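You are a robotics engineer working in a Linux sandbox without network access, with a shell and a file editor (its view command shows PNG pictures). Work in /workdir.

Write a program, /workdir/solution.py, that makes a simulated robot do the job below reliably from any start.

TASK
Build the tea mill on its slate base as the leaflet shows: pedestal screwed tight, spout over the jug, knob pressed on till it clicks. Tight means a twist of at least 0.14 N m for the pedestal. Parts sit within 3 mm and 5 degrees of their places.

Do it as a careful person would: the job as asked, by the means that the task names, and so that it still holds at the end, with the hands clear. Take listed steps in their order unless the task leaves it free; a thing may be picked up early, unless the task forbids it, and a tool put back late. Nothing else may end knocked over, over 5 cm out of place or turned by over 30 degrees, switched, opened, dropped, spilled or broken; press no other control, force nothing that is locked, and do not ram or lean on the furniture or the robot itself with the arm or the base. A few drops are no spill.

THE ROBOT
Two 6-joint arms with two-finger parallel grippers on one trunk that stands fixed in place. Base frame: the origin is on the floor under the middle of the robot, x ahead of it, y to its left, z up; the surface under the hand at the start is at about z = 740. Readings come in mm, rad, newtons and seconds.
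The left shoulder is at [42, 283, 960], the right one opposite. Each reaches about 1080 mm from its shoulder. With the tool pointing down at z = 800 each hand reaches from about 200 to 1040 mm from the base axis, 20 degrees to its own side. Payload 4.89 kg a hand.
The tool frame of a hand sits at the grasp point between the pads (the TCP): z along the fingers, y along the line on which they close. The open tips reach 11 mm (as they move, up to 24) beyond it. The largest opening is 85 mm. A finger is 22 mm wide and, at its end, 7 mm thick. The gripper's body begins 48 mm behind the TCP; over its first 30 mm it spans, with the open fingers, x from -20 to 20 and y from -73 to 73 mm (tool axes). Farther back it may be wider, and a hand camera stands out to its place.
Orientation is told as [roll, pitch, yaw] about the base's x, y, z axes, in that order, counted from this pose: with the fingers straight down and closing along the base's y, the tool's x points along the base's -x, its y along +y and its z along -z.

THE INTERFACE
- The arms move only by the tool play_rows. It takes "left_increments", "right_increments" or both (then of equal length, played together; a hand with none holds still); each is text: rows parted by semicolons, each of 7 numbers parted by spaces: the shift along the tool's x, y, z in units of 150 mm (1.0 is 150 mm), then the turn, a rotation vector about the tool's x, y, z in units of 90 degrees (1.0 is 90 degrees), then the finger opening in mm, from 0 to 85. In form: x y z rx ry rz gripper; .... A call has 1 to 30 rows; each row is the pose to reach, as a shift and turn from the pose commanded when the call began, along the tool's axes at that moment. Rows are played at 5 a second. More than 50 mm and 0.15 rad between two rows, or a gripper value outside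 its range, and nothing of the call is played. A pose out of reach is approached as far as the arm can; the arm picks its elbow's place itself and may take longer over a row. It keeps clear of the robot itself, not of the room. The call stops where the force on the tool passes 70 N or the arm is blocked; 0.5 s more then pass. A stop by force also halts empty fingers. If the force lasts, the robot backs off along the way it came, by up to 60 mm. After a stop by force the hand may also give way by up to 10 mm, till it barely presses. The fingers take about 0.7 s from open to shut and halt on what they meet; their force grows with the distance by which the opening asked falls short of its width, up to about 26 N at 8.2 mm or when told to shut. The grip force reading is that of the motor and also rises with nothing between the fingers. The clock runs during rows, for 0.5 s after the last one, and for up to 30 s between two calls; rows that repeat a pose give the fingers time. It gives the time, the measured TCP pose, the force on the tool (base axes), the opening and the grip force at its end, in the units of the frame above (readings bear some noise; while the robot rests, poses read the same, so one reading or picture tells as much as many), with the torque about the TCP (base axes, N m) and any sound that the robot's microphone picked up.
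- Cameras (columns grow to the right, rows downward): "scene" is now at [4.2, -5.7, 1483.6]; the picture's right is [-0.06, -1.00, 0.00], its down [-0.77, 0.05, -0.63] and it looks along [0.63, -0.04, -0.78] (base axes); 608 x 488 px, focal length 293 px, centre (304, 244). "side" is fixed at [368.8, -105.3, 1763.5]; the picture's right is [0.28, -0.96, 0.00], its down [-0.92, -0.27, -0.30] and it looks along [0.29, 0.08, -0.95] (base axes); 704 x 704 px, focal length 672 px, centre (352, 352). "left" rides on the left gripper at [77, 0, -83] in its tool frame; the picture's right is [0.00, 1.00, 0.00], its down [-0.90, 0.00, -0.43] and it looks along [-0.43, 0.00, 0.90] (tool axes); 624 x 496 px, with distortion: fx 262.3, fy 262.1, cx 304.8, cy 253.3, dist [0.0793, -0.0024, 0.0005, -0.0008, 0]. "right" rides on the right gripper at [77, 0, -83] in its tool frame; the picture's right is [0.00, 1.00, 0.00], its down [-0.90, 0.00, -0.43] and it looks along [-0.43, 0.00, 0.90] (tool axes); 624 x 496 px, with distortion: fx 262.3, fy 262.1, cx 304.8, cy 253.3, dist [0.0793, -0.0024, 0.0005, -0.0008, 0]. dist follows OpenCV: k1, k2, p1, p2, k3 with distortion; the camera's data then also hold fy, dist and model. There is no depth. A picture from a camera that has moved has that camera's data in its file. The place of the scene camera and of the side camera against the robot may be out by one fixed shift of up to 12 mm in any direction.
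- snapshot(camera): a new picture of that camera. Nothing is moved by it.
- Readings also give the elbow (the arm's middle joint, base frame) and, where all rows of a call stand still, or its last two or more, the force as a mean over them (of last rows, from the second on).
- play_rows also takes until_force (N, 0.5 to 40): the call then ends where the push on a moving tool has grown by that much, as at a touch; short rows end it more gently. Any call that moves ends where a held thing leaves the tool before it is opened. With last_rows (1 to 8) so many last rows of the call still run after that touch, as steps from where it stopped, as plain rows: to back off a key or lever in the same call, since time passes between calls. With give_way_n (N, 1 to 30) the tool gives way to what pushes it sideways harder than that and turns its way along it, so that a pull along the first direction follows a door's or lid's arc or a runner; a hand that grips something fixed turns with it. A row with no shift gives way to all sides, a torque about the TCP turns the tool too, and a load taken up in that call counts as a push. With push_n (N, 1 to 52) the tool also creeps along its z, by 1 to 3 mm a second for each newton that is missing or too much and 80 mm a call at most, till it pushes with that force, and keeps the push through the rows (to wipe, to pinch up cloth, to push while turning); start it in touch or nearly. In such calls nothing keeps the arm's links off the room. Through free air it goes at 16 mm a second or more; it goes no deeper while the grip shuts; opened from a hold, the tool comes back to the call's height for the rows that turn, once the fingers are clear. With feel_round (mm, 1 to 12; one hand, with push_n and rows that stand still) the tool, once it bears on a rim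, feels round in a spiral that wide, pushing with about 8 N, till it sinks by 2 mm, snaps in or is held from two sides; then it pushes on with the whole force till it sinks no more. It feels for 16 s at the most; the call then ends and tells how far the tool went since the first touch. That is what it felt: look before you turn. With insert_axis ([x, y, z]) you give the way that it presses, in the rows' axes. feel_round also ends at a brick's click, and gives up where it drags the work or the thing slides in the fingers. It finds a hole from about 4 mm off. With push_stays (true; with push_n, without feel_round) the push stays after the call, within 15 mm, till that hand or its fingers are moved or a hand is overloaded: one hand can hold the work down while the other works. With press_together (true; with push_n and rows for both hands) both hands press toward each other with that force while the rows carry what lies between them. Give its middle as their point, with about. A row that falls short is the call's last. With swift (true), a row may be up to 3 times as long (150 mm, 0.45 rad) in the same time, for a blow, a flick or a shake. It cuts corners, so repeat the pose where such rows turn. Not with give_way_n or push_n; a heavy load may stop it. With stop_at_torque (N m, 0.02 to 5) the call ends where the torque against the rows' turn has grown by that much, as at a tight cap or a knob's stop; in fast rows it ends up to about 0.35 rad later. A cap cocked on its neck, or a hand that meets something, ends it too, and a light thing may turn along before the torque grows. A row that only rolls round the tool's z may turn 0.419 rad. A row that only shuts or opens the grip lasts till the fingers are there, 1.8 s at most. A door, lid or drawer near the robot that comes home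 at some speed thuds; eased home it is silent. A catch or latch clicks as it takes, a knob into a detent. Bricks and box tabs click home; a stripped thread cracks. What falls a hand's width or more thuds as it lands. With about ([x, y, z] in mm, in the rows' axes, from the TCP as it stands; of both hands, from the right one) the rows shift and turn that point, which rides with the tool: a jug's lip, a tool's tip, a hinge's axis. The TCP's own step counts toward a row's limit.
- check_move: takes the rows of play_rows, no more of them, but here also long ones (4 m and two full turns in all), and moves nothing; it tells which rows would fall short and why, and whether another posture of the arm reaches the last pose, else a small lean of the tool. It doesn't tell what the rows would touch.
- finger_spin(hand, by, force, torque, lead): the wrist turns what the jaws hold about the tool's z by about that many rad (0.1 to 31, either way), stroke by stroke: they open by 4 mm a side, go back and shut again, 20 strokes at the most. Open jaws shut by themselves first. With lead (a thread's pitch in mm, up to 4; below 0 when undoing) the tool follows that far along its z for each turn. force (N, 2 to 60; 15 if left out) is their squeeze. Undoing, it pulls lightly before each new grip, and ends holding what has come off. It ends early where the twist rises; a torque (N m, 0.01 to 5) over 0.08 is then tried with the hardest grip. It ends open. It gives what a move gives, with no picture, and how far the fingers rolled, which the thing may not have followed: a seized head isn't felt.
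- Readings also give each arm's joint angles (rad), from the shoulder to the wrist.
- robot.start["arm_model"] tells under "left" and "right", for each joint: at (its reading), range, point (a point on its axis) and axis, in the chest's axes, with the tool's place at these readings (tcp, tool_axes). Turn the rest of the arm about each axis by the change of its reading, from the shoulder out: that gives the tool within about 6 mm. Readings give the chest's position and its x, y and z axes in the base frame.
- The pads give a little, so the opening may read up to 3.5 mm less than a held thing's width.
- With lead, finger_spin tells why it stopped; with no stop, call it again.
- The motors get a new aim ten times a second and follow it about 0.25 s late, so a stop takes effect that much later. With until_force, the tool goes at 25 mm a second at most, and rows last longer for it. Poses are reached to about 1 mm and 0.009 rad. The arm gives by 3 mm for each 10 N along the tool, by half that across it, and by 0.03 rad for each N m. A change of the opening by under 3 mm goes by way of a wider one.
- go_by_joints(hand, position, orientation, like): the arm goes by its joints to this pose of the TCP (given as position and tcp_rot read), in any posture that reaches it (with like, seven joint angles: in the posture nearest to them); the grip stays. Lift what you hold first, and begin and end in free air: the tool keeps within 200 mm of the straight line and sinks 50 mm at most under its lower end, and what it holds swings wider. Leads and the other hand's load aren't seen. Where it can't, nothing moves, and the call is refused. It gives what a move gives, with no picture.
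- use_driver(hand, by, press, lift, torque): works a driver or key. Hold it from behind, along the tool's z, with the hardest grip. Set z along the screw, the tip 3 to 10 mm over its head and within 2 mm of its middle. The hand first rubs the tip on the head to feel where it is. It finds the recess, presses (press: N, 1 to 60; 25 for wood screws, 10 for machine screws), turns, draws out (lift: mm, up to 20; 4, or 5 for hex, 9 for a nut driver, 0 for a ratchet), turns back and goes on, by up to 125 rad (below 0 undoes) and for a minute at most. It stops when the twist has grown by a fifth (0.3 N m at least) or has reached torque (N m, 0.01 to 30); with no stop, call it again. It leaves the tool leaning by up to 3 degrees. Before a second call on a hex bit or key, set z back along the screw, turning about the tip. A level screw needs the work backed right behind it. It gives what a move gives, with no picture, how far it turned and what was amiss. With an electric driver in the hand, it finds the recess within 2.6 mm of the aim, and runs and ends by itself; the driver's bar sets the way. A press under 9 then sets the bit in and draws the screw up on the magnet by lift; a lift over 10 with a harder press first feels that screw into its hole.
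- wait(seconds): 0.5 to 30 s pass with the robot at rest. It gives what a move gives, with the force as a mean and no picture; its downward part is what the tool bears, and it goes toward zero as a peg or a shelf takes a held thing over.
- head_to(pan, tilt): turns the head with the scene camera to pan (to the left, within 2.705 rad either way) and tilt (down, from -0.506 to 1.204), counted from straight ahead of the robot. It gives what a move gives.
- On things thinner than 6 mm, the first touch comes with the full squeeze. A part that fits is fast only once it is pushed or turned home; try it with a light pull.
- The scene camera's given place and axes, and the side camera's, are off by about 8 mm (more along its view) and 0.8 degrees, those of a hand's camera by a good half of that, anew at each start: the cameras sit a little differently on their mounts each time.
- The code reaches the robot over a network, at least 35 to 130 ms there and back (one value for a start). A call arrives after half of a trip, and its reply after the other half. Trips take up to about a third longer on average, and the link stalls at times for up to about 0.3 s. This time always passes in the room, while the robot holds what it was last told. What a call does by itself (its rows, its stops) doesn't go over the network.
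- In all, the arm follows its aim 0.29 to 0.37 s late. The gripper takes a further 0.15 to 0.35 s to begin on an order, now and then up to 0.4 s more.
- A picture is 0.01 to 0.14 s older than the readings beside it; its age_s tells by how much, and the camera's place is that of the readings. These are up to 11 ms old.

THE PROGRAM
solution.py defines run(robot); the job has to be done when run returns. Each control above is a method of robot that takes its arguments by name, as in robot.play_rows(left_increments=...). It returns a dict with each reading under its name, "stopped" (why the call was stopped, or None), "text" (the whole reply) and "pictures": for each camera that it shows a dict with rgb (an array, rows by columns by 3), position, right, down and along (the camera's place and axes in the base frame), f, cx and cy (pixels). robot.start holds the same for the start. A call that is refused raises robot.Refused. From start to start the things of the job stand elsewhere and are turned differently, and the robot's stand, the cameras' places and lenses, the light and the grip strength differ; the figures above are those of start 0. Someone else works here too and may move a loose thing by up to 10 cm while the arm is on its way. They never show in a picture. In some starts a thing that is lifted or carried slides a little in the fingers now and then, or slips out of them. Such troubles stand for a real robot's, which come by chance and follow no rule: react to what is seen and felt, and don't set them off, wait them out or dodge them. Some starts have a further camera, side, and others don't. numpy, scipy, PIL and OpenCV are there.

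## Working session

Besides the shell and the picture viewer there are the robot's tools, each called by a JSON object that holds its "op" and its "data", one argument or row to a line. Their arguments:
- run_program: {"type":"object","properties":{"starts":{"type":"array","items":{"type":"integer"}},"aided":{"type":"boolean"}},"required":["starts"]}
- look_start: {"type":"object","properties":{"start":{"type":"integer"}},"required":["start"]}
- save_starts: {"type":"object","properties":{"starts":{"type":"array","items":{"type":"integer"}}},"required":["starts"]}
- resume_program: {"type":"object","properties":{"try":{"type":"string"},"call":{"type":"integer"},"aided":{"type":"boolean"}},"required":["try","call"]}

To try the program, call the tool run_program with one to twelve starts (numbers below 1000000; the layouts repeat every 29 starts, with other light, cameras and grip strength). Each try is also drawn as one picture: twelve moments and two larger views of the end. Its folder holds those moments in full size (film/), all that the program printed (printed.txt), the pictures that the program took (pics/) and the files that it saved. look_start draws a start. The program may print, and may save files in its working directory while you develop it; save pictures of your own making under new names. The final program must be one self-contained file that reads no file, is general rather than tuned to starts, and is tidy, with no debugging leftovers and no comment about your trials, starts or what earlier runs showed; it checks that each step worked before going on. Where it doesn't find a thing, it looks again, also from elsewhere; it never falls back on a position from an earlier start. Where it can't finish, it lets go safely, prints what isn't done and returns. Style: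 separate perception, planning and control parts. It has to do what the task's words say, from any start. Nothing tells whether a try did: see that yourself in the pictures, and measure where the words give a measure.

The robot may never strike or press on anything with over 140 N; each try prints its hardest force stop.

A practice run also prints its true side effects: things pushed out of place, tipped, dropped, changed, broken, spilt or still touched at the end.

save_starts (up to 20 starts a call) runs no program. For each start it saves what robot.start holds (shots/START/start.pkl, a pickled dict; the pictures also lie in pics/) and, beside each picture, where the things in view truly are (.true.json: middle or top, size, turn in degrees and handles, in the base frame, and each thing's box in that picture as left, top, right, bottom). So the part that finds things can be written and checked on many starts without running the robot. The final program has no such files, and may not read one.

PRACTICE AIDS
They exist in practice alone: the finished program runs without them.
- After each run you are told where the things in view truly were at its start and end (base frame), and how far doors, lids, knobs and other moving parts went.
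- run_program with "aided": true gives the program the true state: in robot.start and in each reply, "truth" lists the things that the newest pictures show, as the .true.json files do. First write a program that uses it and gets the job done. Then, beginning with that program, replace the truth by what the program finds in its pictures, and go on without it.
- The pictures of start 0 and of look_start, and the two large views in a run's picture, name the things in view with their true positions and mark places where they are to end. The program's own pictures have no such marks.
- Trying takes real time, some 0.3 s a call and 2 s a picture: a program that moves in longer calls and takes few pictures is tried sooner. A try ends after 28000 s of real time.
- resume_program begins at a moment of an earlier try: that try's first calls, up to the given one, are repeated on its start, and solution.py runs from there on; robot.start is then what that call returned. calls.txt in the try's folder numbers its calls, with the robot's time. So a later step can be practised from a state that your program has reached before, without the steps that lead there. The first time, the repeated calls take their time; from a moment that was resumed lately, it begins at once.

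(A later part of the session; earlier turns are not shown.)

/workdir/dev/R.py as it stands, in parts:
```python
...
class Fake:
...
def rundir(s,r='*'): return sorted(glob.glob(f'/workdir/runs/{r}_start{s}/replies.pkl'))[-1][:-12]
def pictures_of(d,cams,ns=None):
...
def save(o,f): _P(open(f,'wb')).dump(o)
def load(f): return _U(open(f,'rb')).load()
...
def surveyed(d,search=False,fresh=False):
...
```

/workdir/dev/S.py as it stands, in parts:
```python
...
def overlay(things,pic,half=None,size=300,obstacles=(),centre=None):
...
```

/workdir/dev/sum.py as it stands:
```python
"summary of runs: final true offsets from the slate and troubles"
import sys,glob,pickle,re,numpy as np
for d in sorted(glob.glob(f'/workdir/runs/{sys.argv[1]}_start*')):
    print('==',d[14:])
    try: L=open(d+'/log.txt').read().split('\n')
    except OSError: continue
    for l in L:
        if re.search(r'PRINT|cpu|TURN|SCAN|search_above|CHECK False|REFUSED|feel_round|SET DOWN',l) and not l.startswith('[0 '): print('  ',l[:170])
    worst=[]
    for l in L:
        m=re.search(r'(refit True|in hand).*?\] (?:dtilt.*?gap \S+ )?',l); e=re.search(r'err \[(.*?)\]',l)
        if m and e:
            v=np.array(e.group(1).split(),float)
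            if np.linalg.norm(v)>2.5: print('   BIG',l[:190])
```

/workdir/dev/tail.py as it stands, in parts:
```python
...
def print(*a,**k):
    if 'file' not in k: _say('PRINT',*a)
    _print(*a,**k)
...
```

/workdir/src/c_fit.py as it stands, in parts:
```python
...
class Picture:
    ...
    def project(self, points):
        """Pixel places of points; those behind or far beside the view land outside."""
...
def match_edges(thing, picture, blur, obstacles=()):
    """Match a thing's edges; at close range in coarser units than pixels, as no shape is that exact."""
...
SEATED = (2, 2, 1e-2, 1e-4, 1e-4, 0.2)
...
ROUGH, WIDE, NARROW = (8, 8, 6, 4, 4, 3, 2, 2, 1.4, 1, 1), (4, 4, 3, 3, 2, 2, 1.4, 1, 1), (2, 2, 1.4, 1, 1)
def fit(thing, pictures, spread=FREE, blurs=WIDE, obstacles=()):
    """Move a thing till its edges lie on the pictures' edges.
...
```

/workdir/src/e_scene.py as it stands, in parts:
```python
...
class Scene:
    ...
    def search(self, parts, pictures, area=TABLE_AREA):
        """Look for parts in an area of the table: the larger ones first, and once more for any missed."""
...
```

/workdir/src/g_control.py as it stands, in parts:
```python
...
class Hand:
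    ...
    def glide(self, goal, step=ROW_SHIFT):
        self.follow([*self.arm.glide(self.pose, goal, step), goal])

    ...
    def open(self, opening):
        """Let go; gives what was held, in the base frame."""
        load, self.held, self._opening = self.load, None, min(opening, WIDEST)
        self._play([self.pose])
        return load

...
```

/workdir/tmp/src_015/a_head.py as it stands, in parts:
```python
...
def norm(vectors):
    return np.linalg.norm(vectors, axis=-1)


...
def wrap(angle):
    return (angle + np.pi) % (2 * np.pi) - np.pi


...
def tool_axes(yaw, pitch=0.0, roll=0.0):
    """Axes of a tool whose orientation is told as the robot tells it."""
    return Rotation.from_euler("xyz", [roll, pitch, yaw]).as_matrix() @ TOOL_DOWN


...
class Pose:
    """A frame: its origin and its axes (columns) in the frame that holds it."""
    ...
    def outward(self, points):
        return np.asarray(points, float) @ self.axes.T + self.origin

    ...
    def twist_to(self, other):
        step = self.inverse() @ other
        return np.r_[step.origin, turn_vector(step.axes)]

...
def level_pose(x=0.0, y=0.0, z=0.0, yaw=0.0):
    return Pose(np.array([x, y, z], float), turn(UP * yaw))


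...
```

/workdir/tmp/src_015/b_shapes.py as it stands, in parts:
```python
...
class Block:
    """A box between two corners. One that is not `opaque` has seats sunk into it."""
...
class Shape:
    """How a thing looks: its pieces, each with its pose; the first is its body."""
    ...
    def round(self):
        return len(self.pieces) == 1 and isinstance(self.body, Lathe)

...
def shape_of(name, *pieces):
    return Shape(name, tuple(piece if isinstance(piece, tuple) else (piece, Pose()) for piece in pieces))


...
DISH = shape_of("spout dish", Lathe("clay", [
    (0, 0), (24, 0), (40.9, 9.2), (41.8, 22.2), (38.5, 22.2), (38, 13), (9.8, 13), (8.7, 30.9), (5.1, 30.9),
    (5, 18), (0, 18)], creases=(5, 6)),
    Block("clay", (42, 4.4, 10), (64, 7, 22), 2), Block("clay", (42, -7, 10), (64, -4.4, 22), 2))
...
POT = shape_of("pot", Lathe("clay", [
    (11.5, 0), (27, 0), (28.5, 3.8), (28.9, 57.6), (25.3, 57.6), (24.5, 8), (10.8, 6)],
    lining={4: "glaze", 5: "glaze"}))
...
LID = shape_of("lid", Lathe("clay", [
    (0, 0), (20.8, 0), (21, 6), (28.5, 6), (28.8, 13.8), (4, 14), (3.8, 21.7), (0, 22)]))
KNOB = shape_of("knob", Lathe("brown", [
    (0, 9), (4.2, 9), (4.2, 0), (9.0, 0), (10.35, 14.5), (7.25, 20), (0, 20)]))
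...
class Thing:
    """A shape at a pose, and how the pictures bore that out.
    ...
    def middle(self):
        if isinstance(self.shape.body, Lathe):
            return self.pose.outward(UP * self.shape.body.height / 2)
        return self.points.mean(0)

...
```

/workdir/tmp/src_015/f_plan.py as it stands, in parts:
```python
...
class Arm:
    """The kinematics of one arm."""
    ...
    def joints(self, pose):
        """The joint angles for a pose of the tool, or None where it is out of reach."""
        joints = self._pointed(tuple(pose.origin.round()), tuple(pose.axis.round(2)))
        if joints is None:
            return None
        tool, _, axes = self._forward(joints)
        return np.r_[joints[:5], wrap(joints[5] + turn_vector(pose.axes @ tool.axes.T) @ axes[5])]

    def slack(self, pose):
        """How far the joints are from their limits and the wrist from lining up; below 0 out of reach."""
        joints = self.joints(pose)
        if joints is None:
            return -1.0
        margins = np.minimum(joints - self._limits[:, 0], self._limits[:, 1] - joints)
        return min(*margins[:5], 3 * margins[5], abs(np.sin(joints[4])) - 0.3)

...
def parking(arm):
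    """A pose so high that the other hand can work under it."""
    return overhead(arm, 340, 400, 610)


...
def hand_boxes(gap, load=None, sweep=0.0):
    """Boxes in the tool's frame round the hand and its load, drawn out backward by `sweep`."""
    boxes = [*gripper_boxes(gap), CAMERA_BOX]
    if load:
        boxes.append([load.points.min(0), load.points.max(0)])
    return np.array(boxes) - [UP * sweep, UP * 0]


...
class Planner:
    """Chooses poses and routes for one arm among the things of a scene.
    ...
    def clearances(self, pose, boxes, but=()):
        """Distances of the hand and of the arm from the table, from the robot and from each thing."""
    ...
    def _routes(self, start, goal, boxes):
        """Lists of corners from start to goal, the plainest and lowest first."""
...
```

```bash
cd /workdir && export OMP_NUM_THREADS=1; python3 dev/sum.py 016 | grep -v "no clear"; cat > dev/t21.py <<'EOF'
from R import *
np.set_printoptions(precision=2,suppress=True,linewidth=200)
for s in (98,100):
    d=rundir(s); f=Fake(d); sc,cams=surveyed(d,True)
    r=[l[2] for l in f.log if l[0]=='play_rows'][-1]
    a=r['right_tcp_rot']; T=Pose(np.array(r['right_position'],float),tool_axes(a[2],a[1],a[0]))
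    arm=Arm(f.start,'right'); pl=Planner(sc,arm); print(T.origin,a,r['right_joint angles'],arm.joints(T),arm.slack(T))
    boxes=hand_boxes(85); goal=parking(arm)
    print(pl.clearances(T,boxes),pl.clearances(goal,boxes),sc.shelf)
    for corners in list(pl._routes(T,goal,boxes))[:8]:
        legs=[arm.glide(a,b) for a,b in zip(corners,corners[1:]) if norm(a.twist_to(b))>1e-3]
        ps=[p for l in legs for p in l]
        print([c.origin.round().tolist() for c in corners])
        print('  ',[(round(arm.slack(p),2),int(pl.clearances(p,boxes).min()),int(pl.clearances(p,boxes).argmin())) if arm.joints(p) is not None else None for p in ps[::2]])
EOF
python3 dev/t21.py | sed 's/np.float64//g'
```

```text
== 016_start100
   [61 169s] SET DOWN cup 2
   [68 193s] PRINT The job isn't done: the pedestal couldn't be brought into place.
   [68 193s] PRINT Not fitted: pedestal, jug, cup 1, cup 2, spout dish, seal ring, valve core, pot, strainer, lid, knob
   [68 193s] cpu 181 MB 336
== 016_start101
   [64 172s] SET DOWN cup 1
   [82 259s] SET DOWN cup 2
   [425 1092s] TURN SPOUT
   [441 1126s] PRINT The tea mill is built.
   [442 1136s] cpu 498 MB 325
== 016_start102
   [284 786s] PRINT strainer: it slipped out of the fingers
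   [307 880s] SET DOWN strainer
   [318 920s] PRINT strainer: it isn't where it was
   [418 1162s] PRINT The tea mill is built.
   [419 1172s] cpu 413 MB 336
== 016_start103
   [84 339s] PRINT jug: it isn't where it was
   [406 1023s] TURN SPOUT
   [428 1078s] PRINT The tea mill is built.
   [429 1088s] cpu 355 MB 326
== 016_start104
   [346 924s] PRINT The tea mill is built.
   [347 935s] cpu 349 MB 326
== 016_start96
   [378 971s] TURN SPOUT
   [399 1013s] PRINT The tea mill is built.
   [400 1023s] cpu 322 MB 335
== 016_start97
   [366 954s] PRINT The tea mill is built.
   [367 965s] cpu 363 MB 335
== 016_start98
   [60 163s] SET DOWN jug
   [66 178s] PRINT The job isn't done: the pedestal couldn't be brought into place.
   [66 178s] PRINT Not fitted: pedestal, jug, cup 1, cup 2, spout dish, seal ring, valve core, pot, strainer, lid, knob
   [66 178s] cpu 199 MB 335
[ 627.  -410.2  806.6] [-0.007, 1.115, -0.398] [-0.269, 1.033, 0.0, 1.002, 0.922, 1.461, 0.058] [-0.27  1.03  1.    0.92  1.46  0.06] 0.6942026932734053
[ 52.14 409.48  72.41  68.2   46.09  36.63] [554.67  53.   105.88] [[  100. -1008.  1215.]
 [ 1200.  -638.  2000.]]
[[627.0, -410.0, 807.0], [627.0, -410.0, 842.0], [340.0, -400.0, 1350.0], [340.0, -400.0, 1350.0]]
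   [((0.69), 60, 4), ((0.7), 29, 2), ((0.7), 3, 2), ((0.7), 18, 2), ((0.7), 35, 2), ((0.7), 53, 2), ((0.7), 74, 2), ((0.7), 76, 1)]
[[627.0, -410.0, 807.0], [627.0, -410.0, 842.0], [474.0, -405.0, 1113.0], [340.0, -400.0, 1350.0], [340.0, -400.0, 1350.0]]
   [((0.69), 60, 4), ((0.7), 29, 2), ((0.7), 3, 2), ((0.7), 18, 2), ((0.7), 35, 2), ((0.7), 53, 2), ((0.7), 74, 2), ((0.7), 76, 1)]
[[627.0, -410.0, 807.0], [627.0, -410.0, 842.0], [627.0, -410.0, 842.0], [340.0, -400.0, 1350.0], [340.0, -400.0, 1350.0], [340.0, -400.0, 1350.0]]
   [((0.69), 60, 4), ((0.7), 29, 2), ((0.7), 3, 2), ((0.7), 18, 2), ((0.7), 35, 2), ((0.7), 53, 2), ((0.7), 74, 2), ((0.7), 76, 1)]
[[627.0, -410.0, 807.0], [627.0, -410.0, 842.0], [520.0, -410.0, 842.0], [340.0, -400.0, 1350.0], [340.0, -400.0, 1350.0], [340.0, -400.0, 1350.0]]
   [((0.69), 60, 4), ((0.7), 33, 4), ((0.7), 37, 2), ((0.7), 9, 2), ((0.7), 17, 2), ((0.7), 35, 2), ((0.7), 53, 2), ((0.7), 74, 2), ((0.7), 70, 1)]
[[627.0, -410.0, 807.0], [627.0, -410.0, 882.0], [340.0, -400.0, 1350.0], [340.0, -400.0, 1350.0]]
   [((0.69), 62, 4), ((0.69), 30, 2), ((0.7), -2, 2), ((0.7), 13, 2), ((0.7), 31, 2), ((0.7), 49, 2), ((0.7), 71, 2), ((0.7), 78, 1)]
[[627.0, -410.0, 807.0], [627.0, -410.0, 842.0], [474.0, -405.0, 1113.0], [340.0, -400.0, 1350.0], [340.0, -400.0, 1350.0]]
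   [((0.69), 60, 4), ((0.7), 29, 2), ((0.7), 3, 2), ((0.7), 18, 2), ((0.7), 35, 2), ((0.7), 53, 2), ((0.7), 74, 2), ((0.7), 76, 1)]
[[627.0, -410.0, 807.0], [627.0, -410.0, 882.0], [627.0, -410.0, 882.0], [340.0, -400.0, 1350.0], [340.0, -400.0, 1350.0], [340.0, -400.0, 1350.0]]
   [((0.69), 62, 4), ((0.69), 30, 2), ((0.7), -2, 2), ((0.7), 13, 2), ((0.7), 31, 2), ((0.7), 49, 2), ((0.7), 71, 2), ((0.7), 78, 1)]
[[627.0, -410.0, 807.0], [627.0, -410.0, 882.0], [520.0, -410.0, 882.0], [340.0, -400.0, 1350.0], [340.0, -400.0, 1350.0], [340.0, -400.0, 1350.0]]
   [((0.69), 62, 4), ((0.7), 45, 2), ((0.7), 37, 2), ((0.7), 7, 2), ((0.7), 11, 2), ((0.7), 31, 2), ((0.7), 50, 2), ((0.7), 71, 2), ((0.7), 71, 1)]
[ 771.2 -423.4  799.3] [-0.101, 1.075, -1.353] [-0.424, 1.093, 0.0, 0.906, 1.093, 0.876, 0.52] [-0.42  1.1   0.9   1.09  0.88  0.52] 0.46837146648250644
[ 42.4  526.26  73.24  68.7   91.01  42.49] [554.5   53.   157.86] [[  100. -1060.  1215.]
 [ 1200.  -690.  2000.]]
[[771.0, -423.0, 799.0], [771.0, -423.0, 845.0], [340.0, -400.0, 1350.0], [340.0, -400.0, 1350.0]]
   [((0.47), 53, 5), ((0.49), 33, 2), ((0.53), -2, 2), ((0.57), -22, 2), ((0.61), 6, 2), ((0.64), 35, 2), ((0.66), 66, 2), ((0.68), 96, 2), ((0.7), 103, 1), ((0.7), 53, 1)]
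[[771.0, -423.0, 799.0], [771.0, -423.0, 845.0], [543.0, -411.0, 1112.0], [340.0, -400.0, 1350.0], [340.0, -400.0, 1350.0]]
   [((0.47), 53, 5), ((0.49), 33, 2), ((0.53), -2, 2), ((0.57), -22, 2), ((0.61), 6, 2), ((0.64), 35, 2), ((0.66), 66, 2), ((0.68), 96, 2), ((0.7), 103, 1), ((0.7), 53, 1)]
[[771.0, -423.0, 799.0], [771.0, -423.0, 845.0], [650.0, -423.0, 845.0], [340.0, -400.0, 1350.0], [340.0, -400.0, 1350.0], [340.0, -400.0, 1350.0]]
   [((0.47), 53, 5), ((0.48), 44, 2), ((0.49), 30, 2), ((0.52), 16, 2), ((0.56), -9, 2), ((0.6), -4, 2), ((0.63), 28, 2), ((0.66), 61, 2), ((0.68), 94, 2), ((0.69), 94, 1), ((0.7), 53, 1)]
[[771.0, -423.0, 799.0], [771.0, -423.0, 845.0], [520.0, -423.0, 845.0], [340.0, -400.0, 1350.0], [340.0, -400.0, 1350.0], [340.0, -400.0, 1350.0]]
   [((0.47), 53, 5), ((0.48), 42, 2), ((0.5), 27, 2), ((0.52), 21, 2), ((0.56), 20, 2), ((0.58), 10, 2), ((0.61), -4, 2), ((0.64), 29, 2), ((0.66), 63, 2), ((0.68), 95, 2), ((0.69), 79, 1), ((0.7), 53, 1)]
[[771.0, -423.0, 799.0], [771.0, -423.0, 885.0], [340.0, -400.0, 1350.0], [340.0, -400.0, 1350.0]]
   [((0.47), 57, 5), ((0.47), 39, 2), ((0.51), -9, 2), ((0.56), -31, 2), ((0.59), -2, 2), ((0.63), 27, 2), ((0.66), 60, 2), ((0.68), 92, 2), ((0.69), 107, 1), ((0.7), 53, 1)]
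[[771.0, -423.0, 799.0], [771.0, -423.0, 845.0], [543.0, -411.0, 1112.0], [340.0, -400.0, 1350.0], [340.0, -400.0, 1350.0]]
   [((0.47), 53, 5), ((0.49), 33, 2), ((0.53), -2, 2), ((0.57), -22, 2), ((0.61), 6, 2), ((0.64), 35, 2), ((0.66), 66, 2), ((0.68), 96, 2), ((0.7), 103, 1), ((0.7), 53, 1)]
[[771.0, -423.0, 799.0], [771.0, -423.0, 885.0], [650.0, -423.0, 885.0], [340.0, -400.0, 1350.0], [340.0, -400.0, 1350.0], [340.0, -400.0, 1350.0]]
   [((0.47), 57, 5), ((0.47), 39, 2), ((0.49), 22, 2), ((0.5), 13, 2), ((0.55), -16, 2), ((0.59), -15, 2), ((0.62), 18, 2), ((0.66), 53, 2), ((0.68), 88, 2), ((0.69), 97, 1), ((0.7), 53, 1)]
[[771.0, -423.0, 799.0], [771.0, -423.0, 885.0], [520.0, -423.0, 885.0], [340.0, -400.0, 1350.0], [340.0, -400.0, 1350.0], [340.0, -400.0, 1350.0]]
   [((0.47), 57, 5), ((0.47), 39, 2), ((0.49), 19, 2), ((0.51), 11, 2), ((0.54), 10, 2), ((0.57), 0, 2), ((0.6), -16, 2), ((0.63), 19, 2), ((0.66), 55, 2), ((0.68), 91, 2), ((0.69), 81, 1), ((0.7), 53, 1)]
```

```bash
cd /workdir && for s in 96 97 101 102 103 104; do echo == $s; grep -E "spout error|CHECK True.*spout|CHECK True.*knob|CHECK True.*lid" runs/016_start$s/log.txt | cut -c1-170; done; grep -E " slate " runs/016_start96/log.txt | head -5; sed -n '/HANDLE pedestal/,/CHECK/p' runs/016_start96/log.txt | cut -c1-330;  sed -n '/HANDLE strainer/,/HANDLE lid/p' runs/016_start102/log.txt | cut -c1-200
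```

```text
== 96
[208 586s]   CHECK True [1.02 0.69 1.2 ] spout dish [425.3 129.7 831.9] foot 816.5 tilt 0.7 yaw -34.6 s 0.73 l 0.90 | err [ 0.4  0.4 -0.2] tilt 0 yaw -36.0
[343 892s]   CHECK True [1.34 0.55 0.53] lid [428.3 130.6 909.4] foot 898.4 tilt 0.5 yaw -15.0 s 0.78 l 0.96 | err [ 0.3 -0.4  0.4] tilt 0 yaw 60.0
[370 950s]   CHECK True [0.93 1.77 0.17] knob [425.9 130.7 923.6] foot 913.6 tilt 0.2 yaw 44.7 s 0.82 l 0.69 | err [-0.1 -0.3  1.6] tilt 0 yaw 71.0
[378 971s]   spout error 4.5 spout dish [426.3 130.  831.3] foot 815.8 tilt 0.0 yaw -37.8 s 0.70 l 0.85 | err [ 1.   0.3 -0.7] tilt 0 yaw -36.0
[399 1013s]   spout error 0.6 spout dish [426.7 130.  831.3] foot 815.8 tilt 0.0 yaw -34.0 s 0.68 l 0.86 | err [-0.2 -0.2 -0.7] tilt 0 yaw -33.0
== 97
[193 558s]   CHECK True [0.11 0.72 0.79] spout dish [647.8  -5.3 832.1] foot 816.7 tilt 0.3 yaw -91.1 s 0.65 l 0.89 | err [0.6 0.7 0.1] tilt 0 yaw -92.0
[333 867s]   CHECK True [0.93 0.24 0.6 ] lid [647.8  -5.8 909.2] foot 898.2 tilt 0.6 yaw -30.1 s 0.72 l 0.99 | err [-0.2  0.2  0.2] tilt 0 yaw 116.0
[359 934s]   CHECK True [0.58 1.6  0.46] knob [648.9  -4.5 923.6] foot 913.6 tilt 0.5 yaw 30.1 s 0.85 l 0.64 | err [-0.1  0.5  1.6] tilt 0 yaw -55.0
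[366 954s]   spout error 0.9 spout dish [648.3  -5.1 831.4] foot 815.9 tilt 0.0 yaw -91.2 s 0.66 l 0.89 | err [ 1.1 -0.  -0.6] tilt 0 yaw -92.0
== 101
[251 708s]   CHECK True [0.29 0.57 0.82] spout dish [437.3  75.9 831.8] foot 816.3 tilt 0.3 yaw -3.0 s 0.60 l 0.76 | err [-0.8 -0.7 -0.2] tilt 0 yaw -1.0
[390 1008s]   CHECK True [ 1.07 -0.38  0.09] lid [437.5  74.7 908.4] foot 897.4 tilt 0.1 yaw -30.0 s 0.80 l 0.99 | err [-0.5 -0.3 -0.6] tilt 0 yaw -7.0
[419 1077s]   CHECK True [0.17 0.94 0.5 ] knob [436.9  76.7 922.7] foot 912.7 tilt 0.5 yaw -15.1 s 0.79 l 0.67 | err [-0.1 -0.3  0.7] tilt 0 yaw -175.0
[425 1092s]   spout error 2.6 spout dish [437.1  76.5 831.2] foot 815.8 tilt 0.0 yaw 0.5 s 0.71 l 0.75 | err [-0.9  0.6 -0.8] tilt 0 yaw -1.0
[441 1126s]   spout error 1.3 spout dish [437.2  76.6 831.2] foot 815.8 tilt 0.0 yaw -3.5 s 0.68 l 0.79 | err [-0.8 -0.1 -0.8] tilt 0 yaw -2.0
== 102
[182 557s]   CHECK True [0.22 0.96 0.67] spout dish [547.2 145.5 832.4] foot 817.0 tilt 0.7 yaw -90.4 s 0.73 l 0.97 | err [0.2 0.5 0.3] tilt 0 yaw -89.0
[379 1072s]   CHECK True [0.75 0.35 0.93] lid [546.9 146.7 909.3] foot 898.3 tilt 0.9 yaw -0.0 s 0.83 l 0.99 | err [-0.1 -0.3  0.3] tilt 0 yaw 3.0
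[410 1140s]   CHECK True [0.58 1.49 0.24] knob [548.9 146.3 923.5] foot 913.5 tilt 0.2 yaw 29.9 s 0.87 l 0.62 | err [-0.1  0.3  1.5] tilt 0 yaw -166.0
[418 1162s]   spout error 0.6 spout dish [547.9 146.4 831.4] foot 816.0 tilt 0.0 yaw -90.7 s 0.66 l 0.88 | err [-0.3  1.4 -0.6] tilt 0 yaw -89.0
== 103
[229 635s]   CHECK True [0.33 0.65 0.42] spout dish [590.9 -62.  832.3] foot 816.8 tilt 0.4 yaw -178.1 s 0.71 l 0.96 | err [-0.1 -0.3  0.2] tilt 0 yaw -179.0
[371 944s]   CHECK True [1.5  0.58 0.43] lid [590.8 -60.8 909.8] foot 898.8 tilt 0.4 yaw -0.0 s 0.79 l 0.96 | err [0.8 0.2 0.8] tilt 0 yaw -83.0
[398 1001s]   CHECK True [0.25 1.68 0.42] knob [591.2 -63.2 923.9] foot 913.9 tilt 0.4 yaw 30.1 s 0.77 l 0.71 | err [ 0.2 -0.2  1.9] tilt 0 yaw 20.0
[406 1023s]   spout error 2.7 spout dish [591.1 -62.2 831.6] foot 816.2 tilt 0.0 yaw 179.1 s 0.66 l 0.86 | err [ 0.1  0.9 -0.4] tilt 0 yaw -180.0
[428 1078s]   spout error 1.1 spout dish [591.8 -61.6 831.6] foot 816.2 tilt 0.0 yaw -177.0 s 0.66 l 0.84 | err [ 0.8 -0.2 -0.4] tilt 0 yaw -178.0
== 104
[180 533s]   CHECK True [0.74 0.35 1.22] spout dish [514.6 -45.9 831.9] foot 816.5 tilt 1.2 yaw 161.9 s 0.69 l 0.97 | err [ 0.1 -0.5 -0.3] tilt 0 yaw 161.0
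[308 826s]   CHECK True [0.61 0.61 0.31] lid [515.2 -46.  909.7] foot 898.7 tilt 0.3 yaw -30.0 s 0.78 l 0.96 | err [ 0.2 -0.   0.7] tilt 0 yaw -105.0
[338 903s]   CHECK True [0.16 1.03 0.13] knob [514.5 -46.2 923.1] foot 913.1 tilt 0.1 yaw 15.3 s 0.83 l 0.69 | err [ 0.5 -0.2  1.1] tilt 0 yaw 84.0
[346 924s]   spout error 1.8 spout dish [514.8 -45.  831.6] foot 816.1 tilt 0.0 yaw 159.6 s 0.69 l 0.91 | err [ 0.5 -0.1 -0.4] tilt 0 yaw 161.0
[45 98s] table 739.80 boards 2 leaflet True slate base [496.9  70.4 752.2] foot 739.8 tilt 0.0 yaw -33.1 s 0.33 l 0.84 | err [12.9 -5.6 -3.8] tilt 0 yaw -33.0 [array([ 1.6 , -0.55,  2.6 ,  5.51,  4.22,  3.68]), array([-0.2 ,  3.54, -2.36,  1.77, -2.74, -6.93])]
[68 180s]   slate True [485.19  76.16 739.8 ] -33.30
[70 183s]   slate True [485.07  76.17 739.8 ] -33.32
[76 192s]   slate True [484.97  76.22 739.8 ] -33.31
[78 195s]   slate True [484.81  76.35 739.8 ] -33.30
[45 98s] HANDLE pedestal
[52 151s]   refit True pedestal [729.4 316.4 779.8] foot 747.8 tilt 0.0 yaw -0.0 s 0.72 l 0.90 | err [ 0.4  0.4 -0.2] tilt 0 yaw 150.0
[54 156s]   refit True pedestal [729.5 316.4 779.8] foot 747.8 tilt 0.0 yaw -0.0 s 0.73 l 0.91 | err [ 0.5  0.4 -0.2] tilt 0 yaw 150.0
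[65 174s]   held by left cost 0.02 gap 43.6 at [-0.41 -0.   63.1 ] axis [ 0.  0. -1.]
[68 180s]   in hand [-0.31 -0.15 -0.02] dtilt 0.2 gap 43.6 pedestal [429.9 128.6 863. ] foot 831.0 tilt 0.6 yaw -30.2 s 0.77 l 0.88 | err [0.9 0.6 0. ] tilt 1 yaw 119.0
[68 180s]   slate True [485.19  76.16 739.8 ] -33.30
[70 183s]   in hand [ 0.45 -0.14 -0.02] dtilt 0.1 gap 43.6 pedestal [427.5 127.5 825.8] foot 793.8 tilt 0.1 yaw -30.2 s 0.74 l 0.90 | err [ 0.5 -0.5  0.8] tilt 0 yaw 119.0
[70 183s]   slate True [485.07  76.17 739.8 ] -33.32
[72 187s]   aimed [428.45 127.46 822.86] off [ 0.35  0.14 14.14]
[73 189s]     play_rows {'until_force': 4.0} stopped in row 3 (left hand): the force on the tool changed by as much as was asked; the commanded pose now li [] [428.5, 127.3, 833.8] F [-0.7, 0.3, -2.4] gap 43.6
[76 192s]   in hand [-0.04  0.11 -0.01] dtilt 0.0 gap 43.6 pedestal [427.9 127.3 860.3] foot 828.3 tilt 0.1 yaw -30.2 s 0.76 l 0.89 | err [0.9 0.3 0.3] tilt 0 yaw 119.0
[76 192s]   slate True [484.97  76.22 739.8 ] -33.31
[78 195s]   in hand [-0.03  0.19 -0.02] dtilt 0.1 gap 43.6 pedestal [429.1 127.1 823.5] foot 791.5 tilt 0.2 yaw -30.3 s 0.75 l 0.90 | err [0.1 0.1 0.5] tilt 0 yaw 119.0
[78 195s]   slate True [484.81  76.35 739.8 ] -33.30
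[82 200s]   aimed [428.31 127.4  822.83] off [ 0.29 -0.4  15.27]
[83 202s]     play_rows {'until_force': 4.0} stopped in row 4 (left hand): the force on the tool changed by as much as was asked; the commanded pose now li [] [427.9, 127.7, 831.8] F [-0.3, 0.0, -2.7] gap 43.1
[86 205s]   in hand [ 0.01 -0.14  3.08] dtilt 0.0 gap 43.1 pedestal [428.7 127.7 856.8] foot 824.8 tilt 0.3 yaw -30.2 s 0.79 l 0.91 | err [ 0.7 -0.3  0.8] tilt 0 yaw 122.0
[86 205s]   slate True [483.59  78.03 739.8 ] -33.38
[88 208s]   in hand [ 0.47 -0.01  0.  ] dtilt 0.1 gap 43.1 pedestal [428.  129.4 825.6] foot 793.6 tilt 0.2 yaw -30.2 s 0.79 l 0.91 | err [-0.   0.4  0.6] tilt 0 yaw 122.0
[88 208s]   slate True [483.12  78.18 739.8 ] -33.38
[92 214s]   aimed [426.77 129.73 825.92] off [ 0.13  0.07 14.98]
[93 216s]     play_rows {'until_force': 4.0} stopped in row 6 (left hand): the force on the tool changed by as much as was asked; the commanded pose now li [] [425.7, 129.2, 831.6] F [0.1, -1.0, 0.5] gap 43.1
[94 217s]     play_rows {'push_n': 6}  [] [425.8, 129.2, 831.6] F [-3.5, -0.4, 3.8] gap 43.1
[94 217s]   FASTEN foot off [-0.9  -0.51  5.68]
[95 263s]     finger_spin {'hand': 'left', 'by': 12, 'force': 20, 'torque': 0.2, 'lead': np.float64(1.25)}  ['fingers rolled: 12.008'] [425.8, 129.1, 830.0] F [-0.2, 0.6, -0.6] gap 64.2
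[96 321s]     finger_spin {'hand': 'left', 'by': 12, 'force': 20, 'torque': 0.2, 'lead': np.float64(1.25)}  ['fingers rolled: 12.008'] [425.4, 129.4, 828.3] F [0.7, 0.2, -0.1] gap 64.2
[97 337s]     finger_spin {'hand': 'left', 'by': 12, 'force': 20, 'torque': 0.2, 'lead': np.float64(1.25)} the twist at the wrist rose to the torque asked for ['fingers rolled: 0.663'] [425.5, 129.4, 828.3] F [-0.4, 0.0, 0.0] gap 65.0
[101 345s]   slate True [482.66  78.17 739.8 ] -33.26
[101 345s]   CHECK True [0.46 0.86 0.04] pedestal [426.1 129.2 792.7] foot 760.7 tilt 0.0 yaw -33.4 s 0.79 l 0.98 | err [0.1 0.2 0.7] tilt 0 yaw 128.0
[268 747s] HANDLE strainer
[273 765s]   refit True strainer [759.  441.  755.4] foot 740.0 tilt 0.0 yaw 0.0 s 0.84 l 0.76 | err [-0.   1.   0.4] tilt 0 yaw 30.0
[275 768s]   refit True strainer [759.  440.9 755.4] foot 740.0 tilt 0.0 yaw 0.0 s 0.81 l 0.74 | err [0.  0.9 0.4] tilt 0 yaw 30.0
[280 777s]   held by left cost 0.05 gap 56.9 at [-0.33  0.   42.32] axis [ 0. -0. -1.]
[282 782s]     play_rows {} stopped in row 10 (left hand): the held thing left the tool; the commanded pose is now the measured one ['heard: thud'] [684.5, 335.6, 957.7] F [-0.5, 0.4, 0.4] gap 0.1
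[282 782s]   LOSE strainer [684.5 335.6 957.7]
[284 786s] PRINT strainer: it slipped out of the fingers
[284 786s] LOOK ROUND strainer
[294 808s]   slate False [535.1   71.12 739.99] -90.03
[294 808s] search
      strainer: strainer [809.3 526.2 755.8] foot 771.1 tilt 175.5 yaw 0.2 s 0.71 l 0.77 | err [0.3 1.2 0.8] tilt 180 yaw -97.0
[294 808s]   recheck missing ['strainer', 'lid', 'knob']
[294 808s] HANDLE strainer
[298 847s]   refit True strainer [808.4 526.1 753.8] foot 769.2 tilt 175.8 yaw 0.2 s 0.73 l 0.89 | err [-0.6  1.1 -1.2] tilt 180 yaw -97.0
[300 859s]   refit True strainer [808.5 526.1 753.9] foot 769.2 tilt 175.6 yaw 0.2 s 0.70 l 0.88 | err [-0.5  1.1 -1.1] tilt 180 yaw -97.0
[306 878s]   held by left cost 5.48 gap 57.6 at [-1.44 -0.   -9.55] axis [0.07 0.   1.  ]
[307 880s] SET DOWN strainer
[308 880s]   in hand [-0.83  0.79  0.02] dtilt 0.2 gap 57.6 strainer [808.7 524.6 794.3] foot 809.6 tilt 176.1 yaw 0.3 s 0.64 l 0.79 | err [ 0.7 -0.4 -1.7] tilt 180 yaw -98.0
[311 897s]   in hand [-0.51  0.1  -0.51] dtilt 0.4 gap 57.6 strainer [732.  492.5 794.1] foot 799.7 tilt 111.6 yaw 176.3 s 0.61 l 0.78 | err [-1.  -0.5 -1.9] tilt 116 yaw 126.0
[312 900s]     play_rows {'until_force': 4.0} stopped in row 11 (left hand): the force on the tool changed by as much as was asked; the commanded pose now l [] [734.7, 496.0, 775.0] F [-0.2, 0.1, 0.3]
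[314 904s] HANDLE strainer
[318 920s]   refit False strainer [732.4 492.6 771.2] foot 776.8 tilt 111.6 yaw 176.3 s 0.61 l 0.78 | err [-16.6 -50.4  16.2] tilt 0 yaw -122.0
[318 920s]   LOSE strainer [732.41 492.59 771.17]
[318 920s] PRINT strainer: it isn't where it was
[318 920s] LOOK ROUND strainer
[328 944s]   slate False [535.1   71.12 739.99] -90.03
[328 944s] search
      strainer: strainer [749.7 544.  755.4] foot 740.0 tilt 0.0 yaw -0.0 s 0.81 l 0.80 | err [0.7 1.  0.4] tilt 0 yaw -122.0
[328 944s]   recheck missing ['strainer', 'lid', 'knob']
[328 944s] HANDLE strainer
[333 967s]   refit True strainer [749.3 543.9 755.4] foot 740.0 tilt 0.0 yaw 0.0 s 0.78 l 0.82 | err [0.3 0.9 0.4] tilt 0 yaw -122.0
[335 973s]   refit True strainer [749.4 543.8 755.4] foot 740.0 tilt 0.0 yaw 0.0 s 0.77 l 0.83 | err [0.4 0.8 0.4] tilt 0 yaw -122.0
[341 983s]   held by left cost 0.12 gap 57.1 at [-0.02  0.   41.72] axis [-0. -0. -1.]
[344 990s]   in hand [ 0.7   0.32 -0.06] dtilt 0.6 gap 57.1 strainer [547.8 149.  934.9] foot 919.5 tilt 0.7 yaw -120.3 s 0.85 l 0.77 | err [ 0.8 -0.  -0.1] tilt 0 yaw 117.0
[344 990s]   slate True [535.15  71.1  739.99] -89.90
[344 990s]   base pot [548.5 147.1 865.8] foot 837.0 tilt 0.0 yaw -30.1 s 0.77 l 0.87 | err [ 0.5  1.1 -0.2] tilt 0 yaw -53.0
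[348 997s]   aimed [547.76 145.78 914.65] off [ 0.24  0.32 25.45]
[349 1000s]     play_rows {'until_force': 4.0} stopped in row 10 (left hand): the force on the tool changed by as much as was asked; the commanded pose now l [] [547.8, 146.0, 914.8] F [-1.0, 0.4, 1.4
[349 1000s]   FASTEN foot off [0.03 0.13 0.15]
[354 1006s]   slate True [534.61  70.8  739.99] -90.05
[354 1006s]   base pot [547.7 147.1 865.8] foot 837.0 tilt 0.0 yaw -30.2 s 0.62 l 0.87 | err [-0.3  1.1 -0.2] tilt 0 yaw -53.0
[354 1006s]   CHECK True [0.69 0.63 0.32] strainer [547.6 147.2 889. ] foot 873.6 tilt 0.3 yaw -120.6 s 0.90 l 0.81 | err [-0.4  0.2  0. ] tilt 0 yaw 117.0
[354 1006s] HANDLE lid
```

```bash
cd /workdir && export OMP_NUM_THREADS=1; cat > dev/t22.py <<'EOF'
from R import *
import re
ims=[]; data=[]
for r,s in [('016',x) for x in (96,97,101,102,103,104)]+[('015',x) for x in (59,60,61,65,67,20)]:
    d=rundir(s,r); sc,cams=surveyed(d)
    L=open(d+'/log.txt').read().split('\n')
    for l in L:
        if 'spout error' in l:
            n=int(re.match(r'\[(\d+)',l).group(1)); f=Fake(d)
            ns=[i for i in range(1,n+1) if f.log[i-1][0]=='snapshot'][-3:]
            P=list(pictures_of(d,cams,ns).values())
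            v=np.array(re.search(r'dish \[(.*?)\]',l).group(1).split(),float); yaw=float(l.split()[-1])
            T=P[-1].truth; pot=[t for t in T if t['name']=='brewing pot'][0]['centre']
            dish=Thing(DISH,level_pose(v[0],v[1],v[2]-15.45,np.radians(yaw)))
            obs=[Thing(POT,level_pose(pot[0],pot[1],837)),Thing(LID,level_pose(pot[0],pot[1],898))]
            data.append((s,dish.pose,[o.pose for o in obs],P))
save(data,'tmp/spout.pkl')
for s,pose,obs,P in data[:6:2]+data[7:8]:
    for p in P:
        dish=Thing(DISH,pose); c=p.project(pose.outward([[52,0,18]]))[0]
        ims+=[overlay([],p,26,220,centre=c),overlay([dish],p,26,220,centre=c)]
cv2.imwrite('tmp/a.png',np.vstack([np.hstack(ims[i:i+6]) for i in range(0,24,6)]))
EOF
python3 dev/t22.py
```

```text
(no output)
```

View /workdir/tmp/a.png

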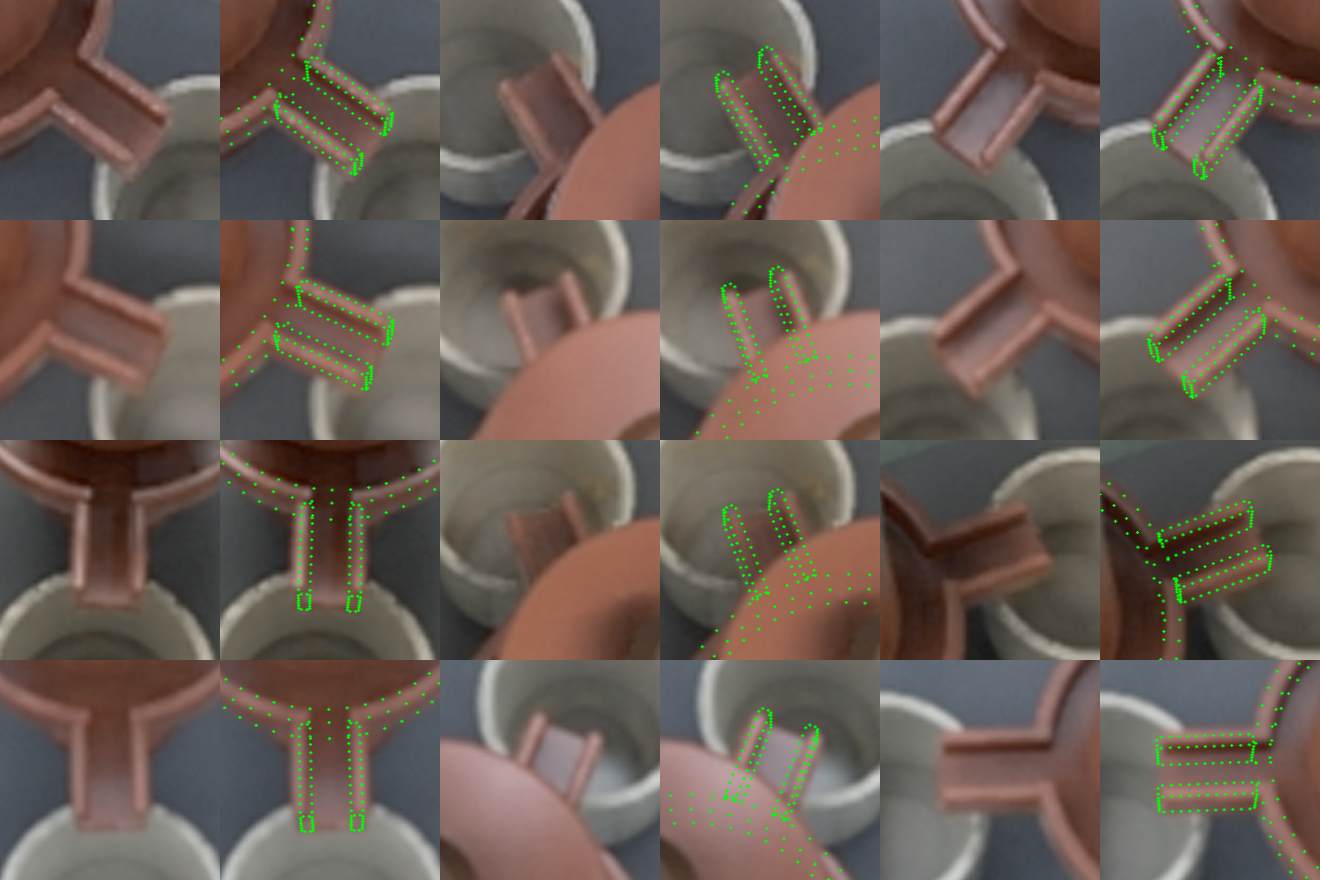

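```bash
cd /workdir && export OMP_NUM_THREADS=1; cat > dev/t23.py <<'EOF'
from R import *
data=load('tmp/spout.pkl')
def shape(p):
    i,o,x0,x1,z0,z1=p
    return shape_of('s',DISH.body,Block("clay",(x0,i,z0),(x1,o,z1),2),Block("clay",(x0,-o,z0),(x1,-i,z1),2))
def score(p,refit=False):
    sh=shape(p); sp=Shape('sp',sh.pieces[1:]); tot=[]
    for k,(s,pose,obs,P) in enumerate(data):
        ob=[Thing(POT,obs[0]),Thing(LID,obs[1])]
        pose=poses[k]
        if refit: poses[k]=pose=fit(Thing(sh,pose),P,SEATED,WIDE,ob).pose
        tot+=[match_edges(Thing(sp,pose),q,1,ob+[Thing(shape_of('b',DISH.body),pose)]).hits for q in P]
    return np.concatenate(tot).mean()
poses=[d[1] for d in data]; p=np.array([5.5,8.5,42,63.5,11,22.])
print(score([4.4,7,42,64,10,22]),score(p),flush=True)
for it in range(3):
    best=score(p,True)
    for j in (0,1,3,4,5):
        for step in (0.8,-0.8,0.3,-0.3):
            while True:
                q=p.copy(); q[j]+=step; sc=score(q)
                if sc<=best: break
                best,p=sc,q
    print(p,best,flush=True)
sh=shape(p)
for (s,pose,obs,P) in data:
    ob=[Thing(POT,obs[0]),Thing(LID,obs[1])]
    print(s,[round(float(np.degrees(wrap(fit(Thing(sh,pose@level_pose(yaw=a)),P,SEATED,WIDE,ob).pose.yaw-pose.yaw))),1) for a in (-.06,-.03,0,.03,.06)])
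EOF
time python3 dev/t23.py
```

```text
0.4681123162429044 0.7035787370912918
[ 5.5  8.2 42.  62.4 11.  21.7] 0.7684957533745443
[ 5.5  8.2 42.  62.4 11.8 21.7] 0.7712997432699036
[ 5.5  8.5 42.  62.4 11.8 21.4] 0.7752849512838035
96 [-0.8, -0.5, -0.5, -0.5, -0.5]
96 [-0.3, 0.3, 0.3, 0.3, 0.3]
97 [-3.7, -0.6, -0.6, -0.5, 2.4]
101 [-0.2, -0.1, -0.1, -0.1, 0.4]
101 [-0.6, -0.6, -0.6, -0.6, -0.4]
102 [-3.5, -0.4, -0.4, -0.4, 2.9]
103 [0.3, 0.3, 0.3, 0.3, 0.3]
103 [-0.4, -0.4, -0.4, -0.4, 2.9]
104 [0.0, 0.1, 0.1, 0.1, 0.1]
59 [-2.9, -0.4, -0.4, -0.4, 2.9]
59 [-0.4, -0.4, -0.4, -0.4, 2.9]
60 [-0.4, -0.3, -0.3, -0.3, 2.6]
61 [0.4, 0.5, 0.5, 0.5, 3.5]
65 [-1.1, 0.0, 0.0, 0.0, 2.9]
67 [-0.9, 0.0, 0.0, 0.1, 0.1]
20 [-0.1, -0.0, -0.0, -0.0, 3.2]
real	1m10.059s
user	1m8.873s
sys	0m1.100s
```

```bash
cd /workdir && export OMP_NUM_THREADS=1; cat > dev/t24.py <<'EOF'
from R import *
import re
ims=[]; data=[]
for r,s in [('016',x) for x in (96,97,101,102,103,104)]+[('015',x) for x in (59,60,61,65,67,20)]:
    d=rundir(s,r); sc,cams=surveyed(d); f=Fake(d)
    L=open(d+'/log.txt').read().split('\n')
    rf=[l for l in L if 'refit True knob' in l][-1]
    for l,z,k in [(l,912,2) for l in L if 'CHECK True' in l and 'knob' in l]+[(rf,None,3 if r=='016' else 2)]:
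        n=int(re.match(r'\[(\d+)',l).group(1))
        ns=[i for i in range(1,n+1) if f.log[i-1][0]=='snapshot'][-k:]
        P=list(pictures_of(d,cams,ns).values())
        v=np.array(re.search(r'knob \[(.*?)\]',l).group(1).split(),float)
        data.append((s,level_pose(v[0],v[1],z+sc.table-740 if z else v[2]-10),P))
save(data,'tmp/knob.pkl')
for s,pose,P in data[:6]:
    th=fit(Thing(KNOB,pose),P,SEATED,NARROW)
    for p in P[:2]:
        c=p.project(th.middle[None])[0]
        ims+=[overlay([],p,34,220,centre=c),overlay([th],p,34,220,centre=c)]
cv2.imwrite('tmp/a.png',np.vstack([np.hstack(ims[i:i+6]) for i in range(0,24,6)]))
EOF
python3 dev/t24.py
```

```text
(no output)
```

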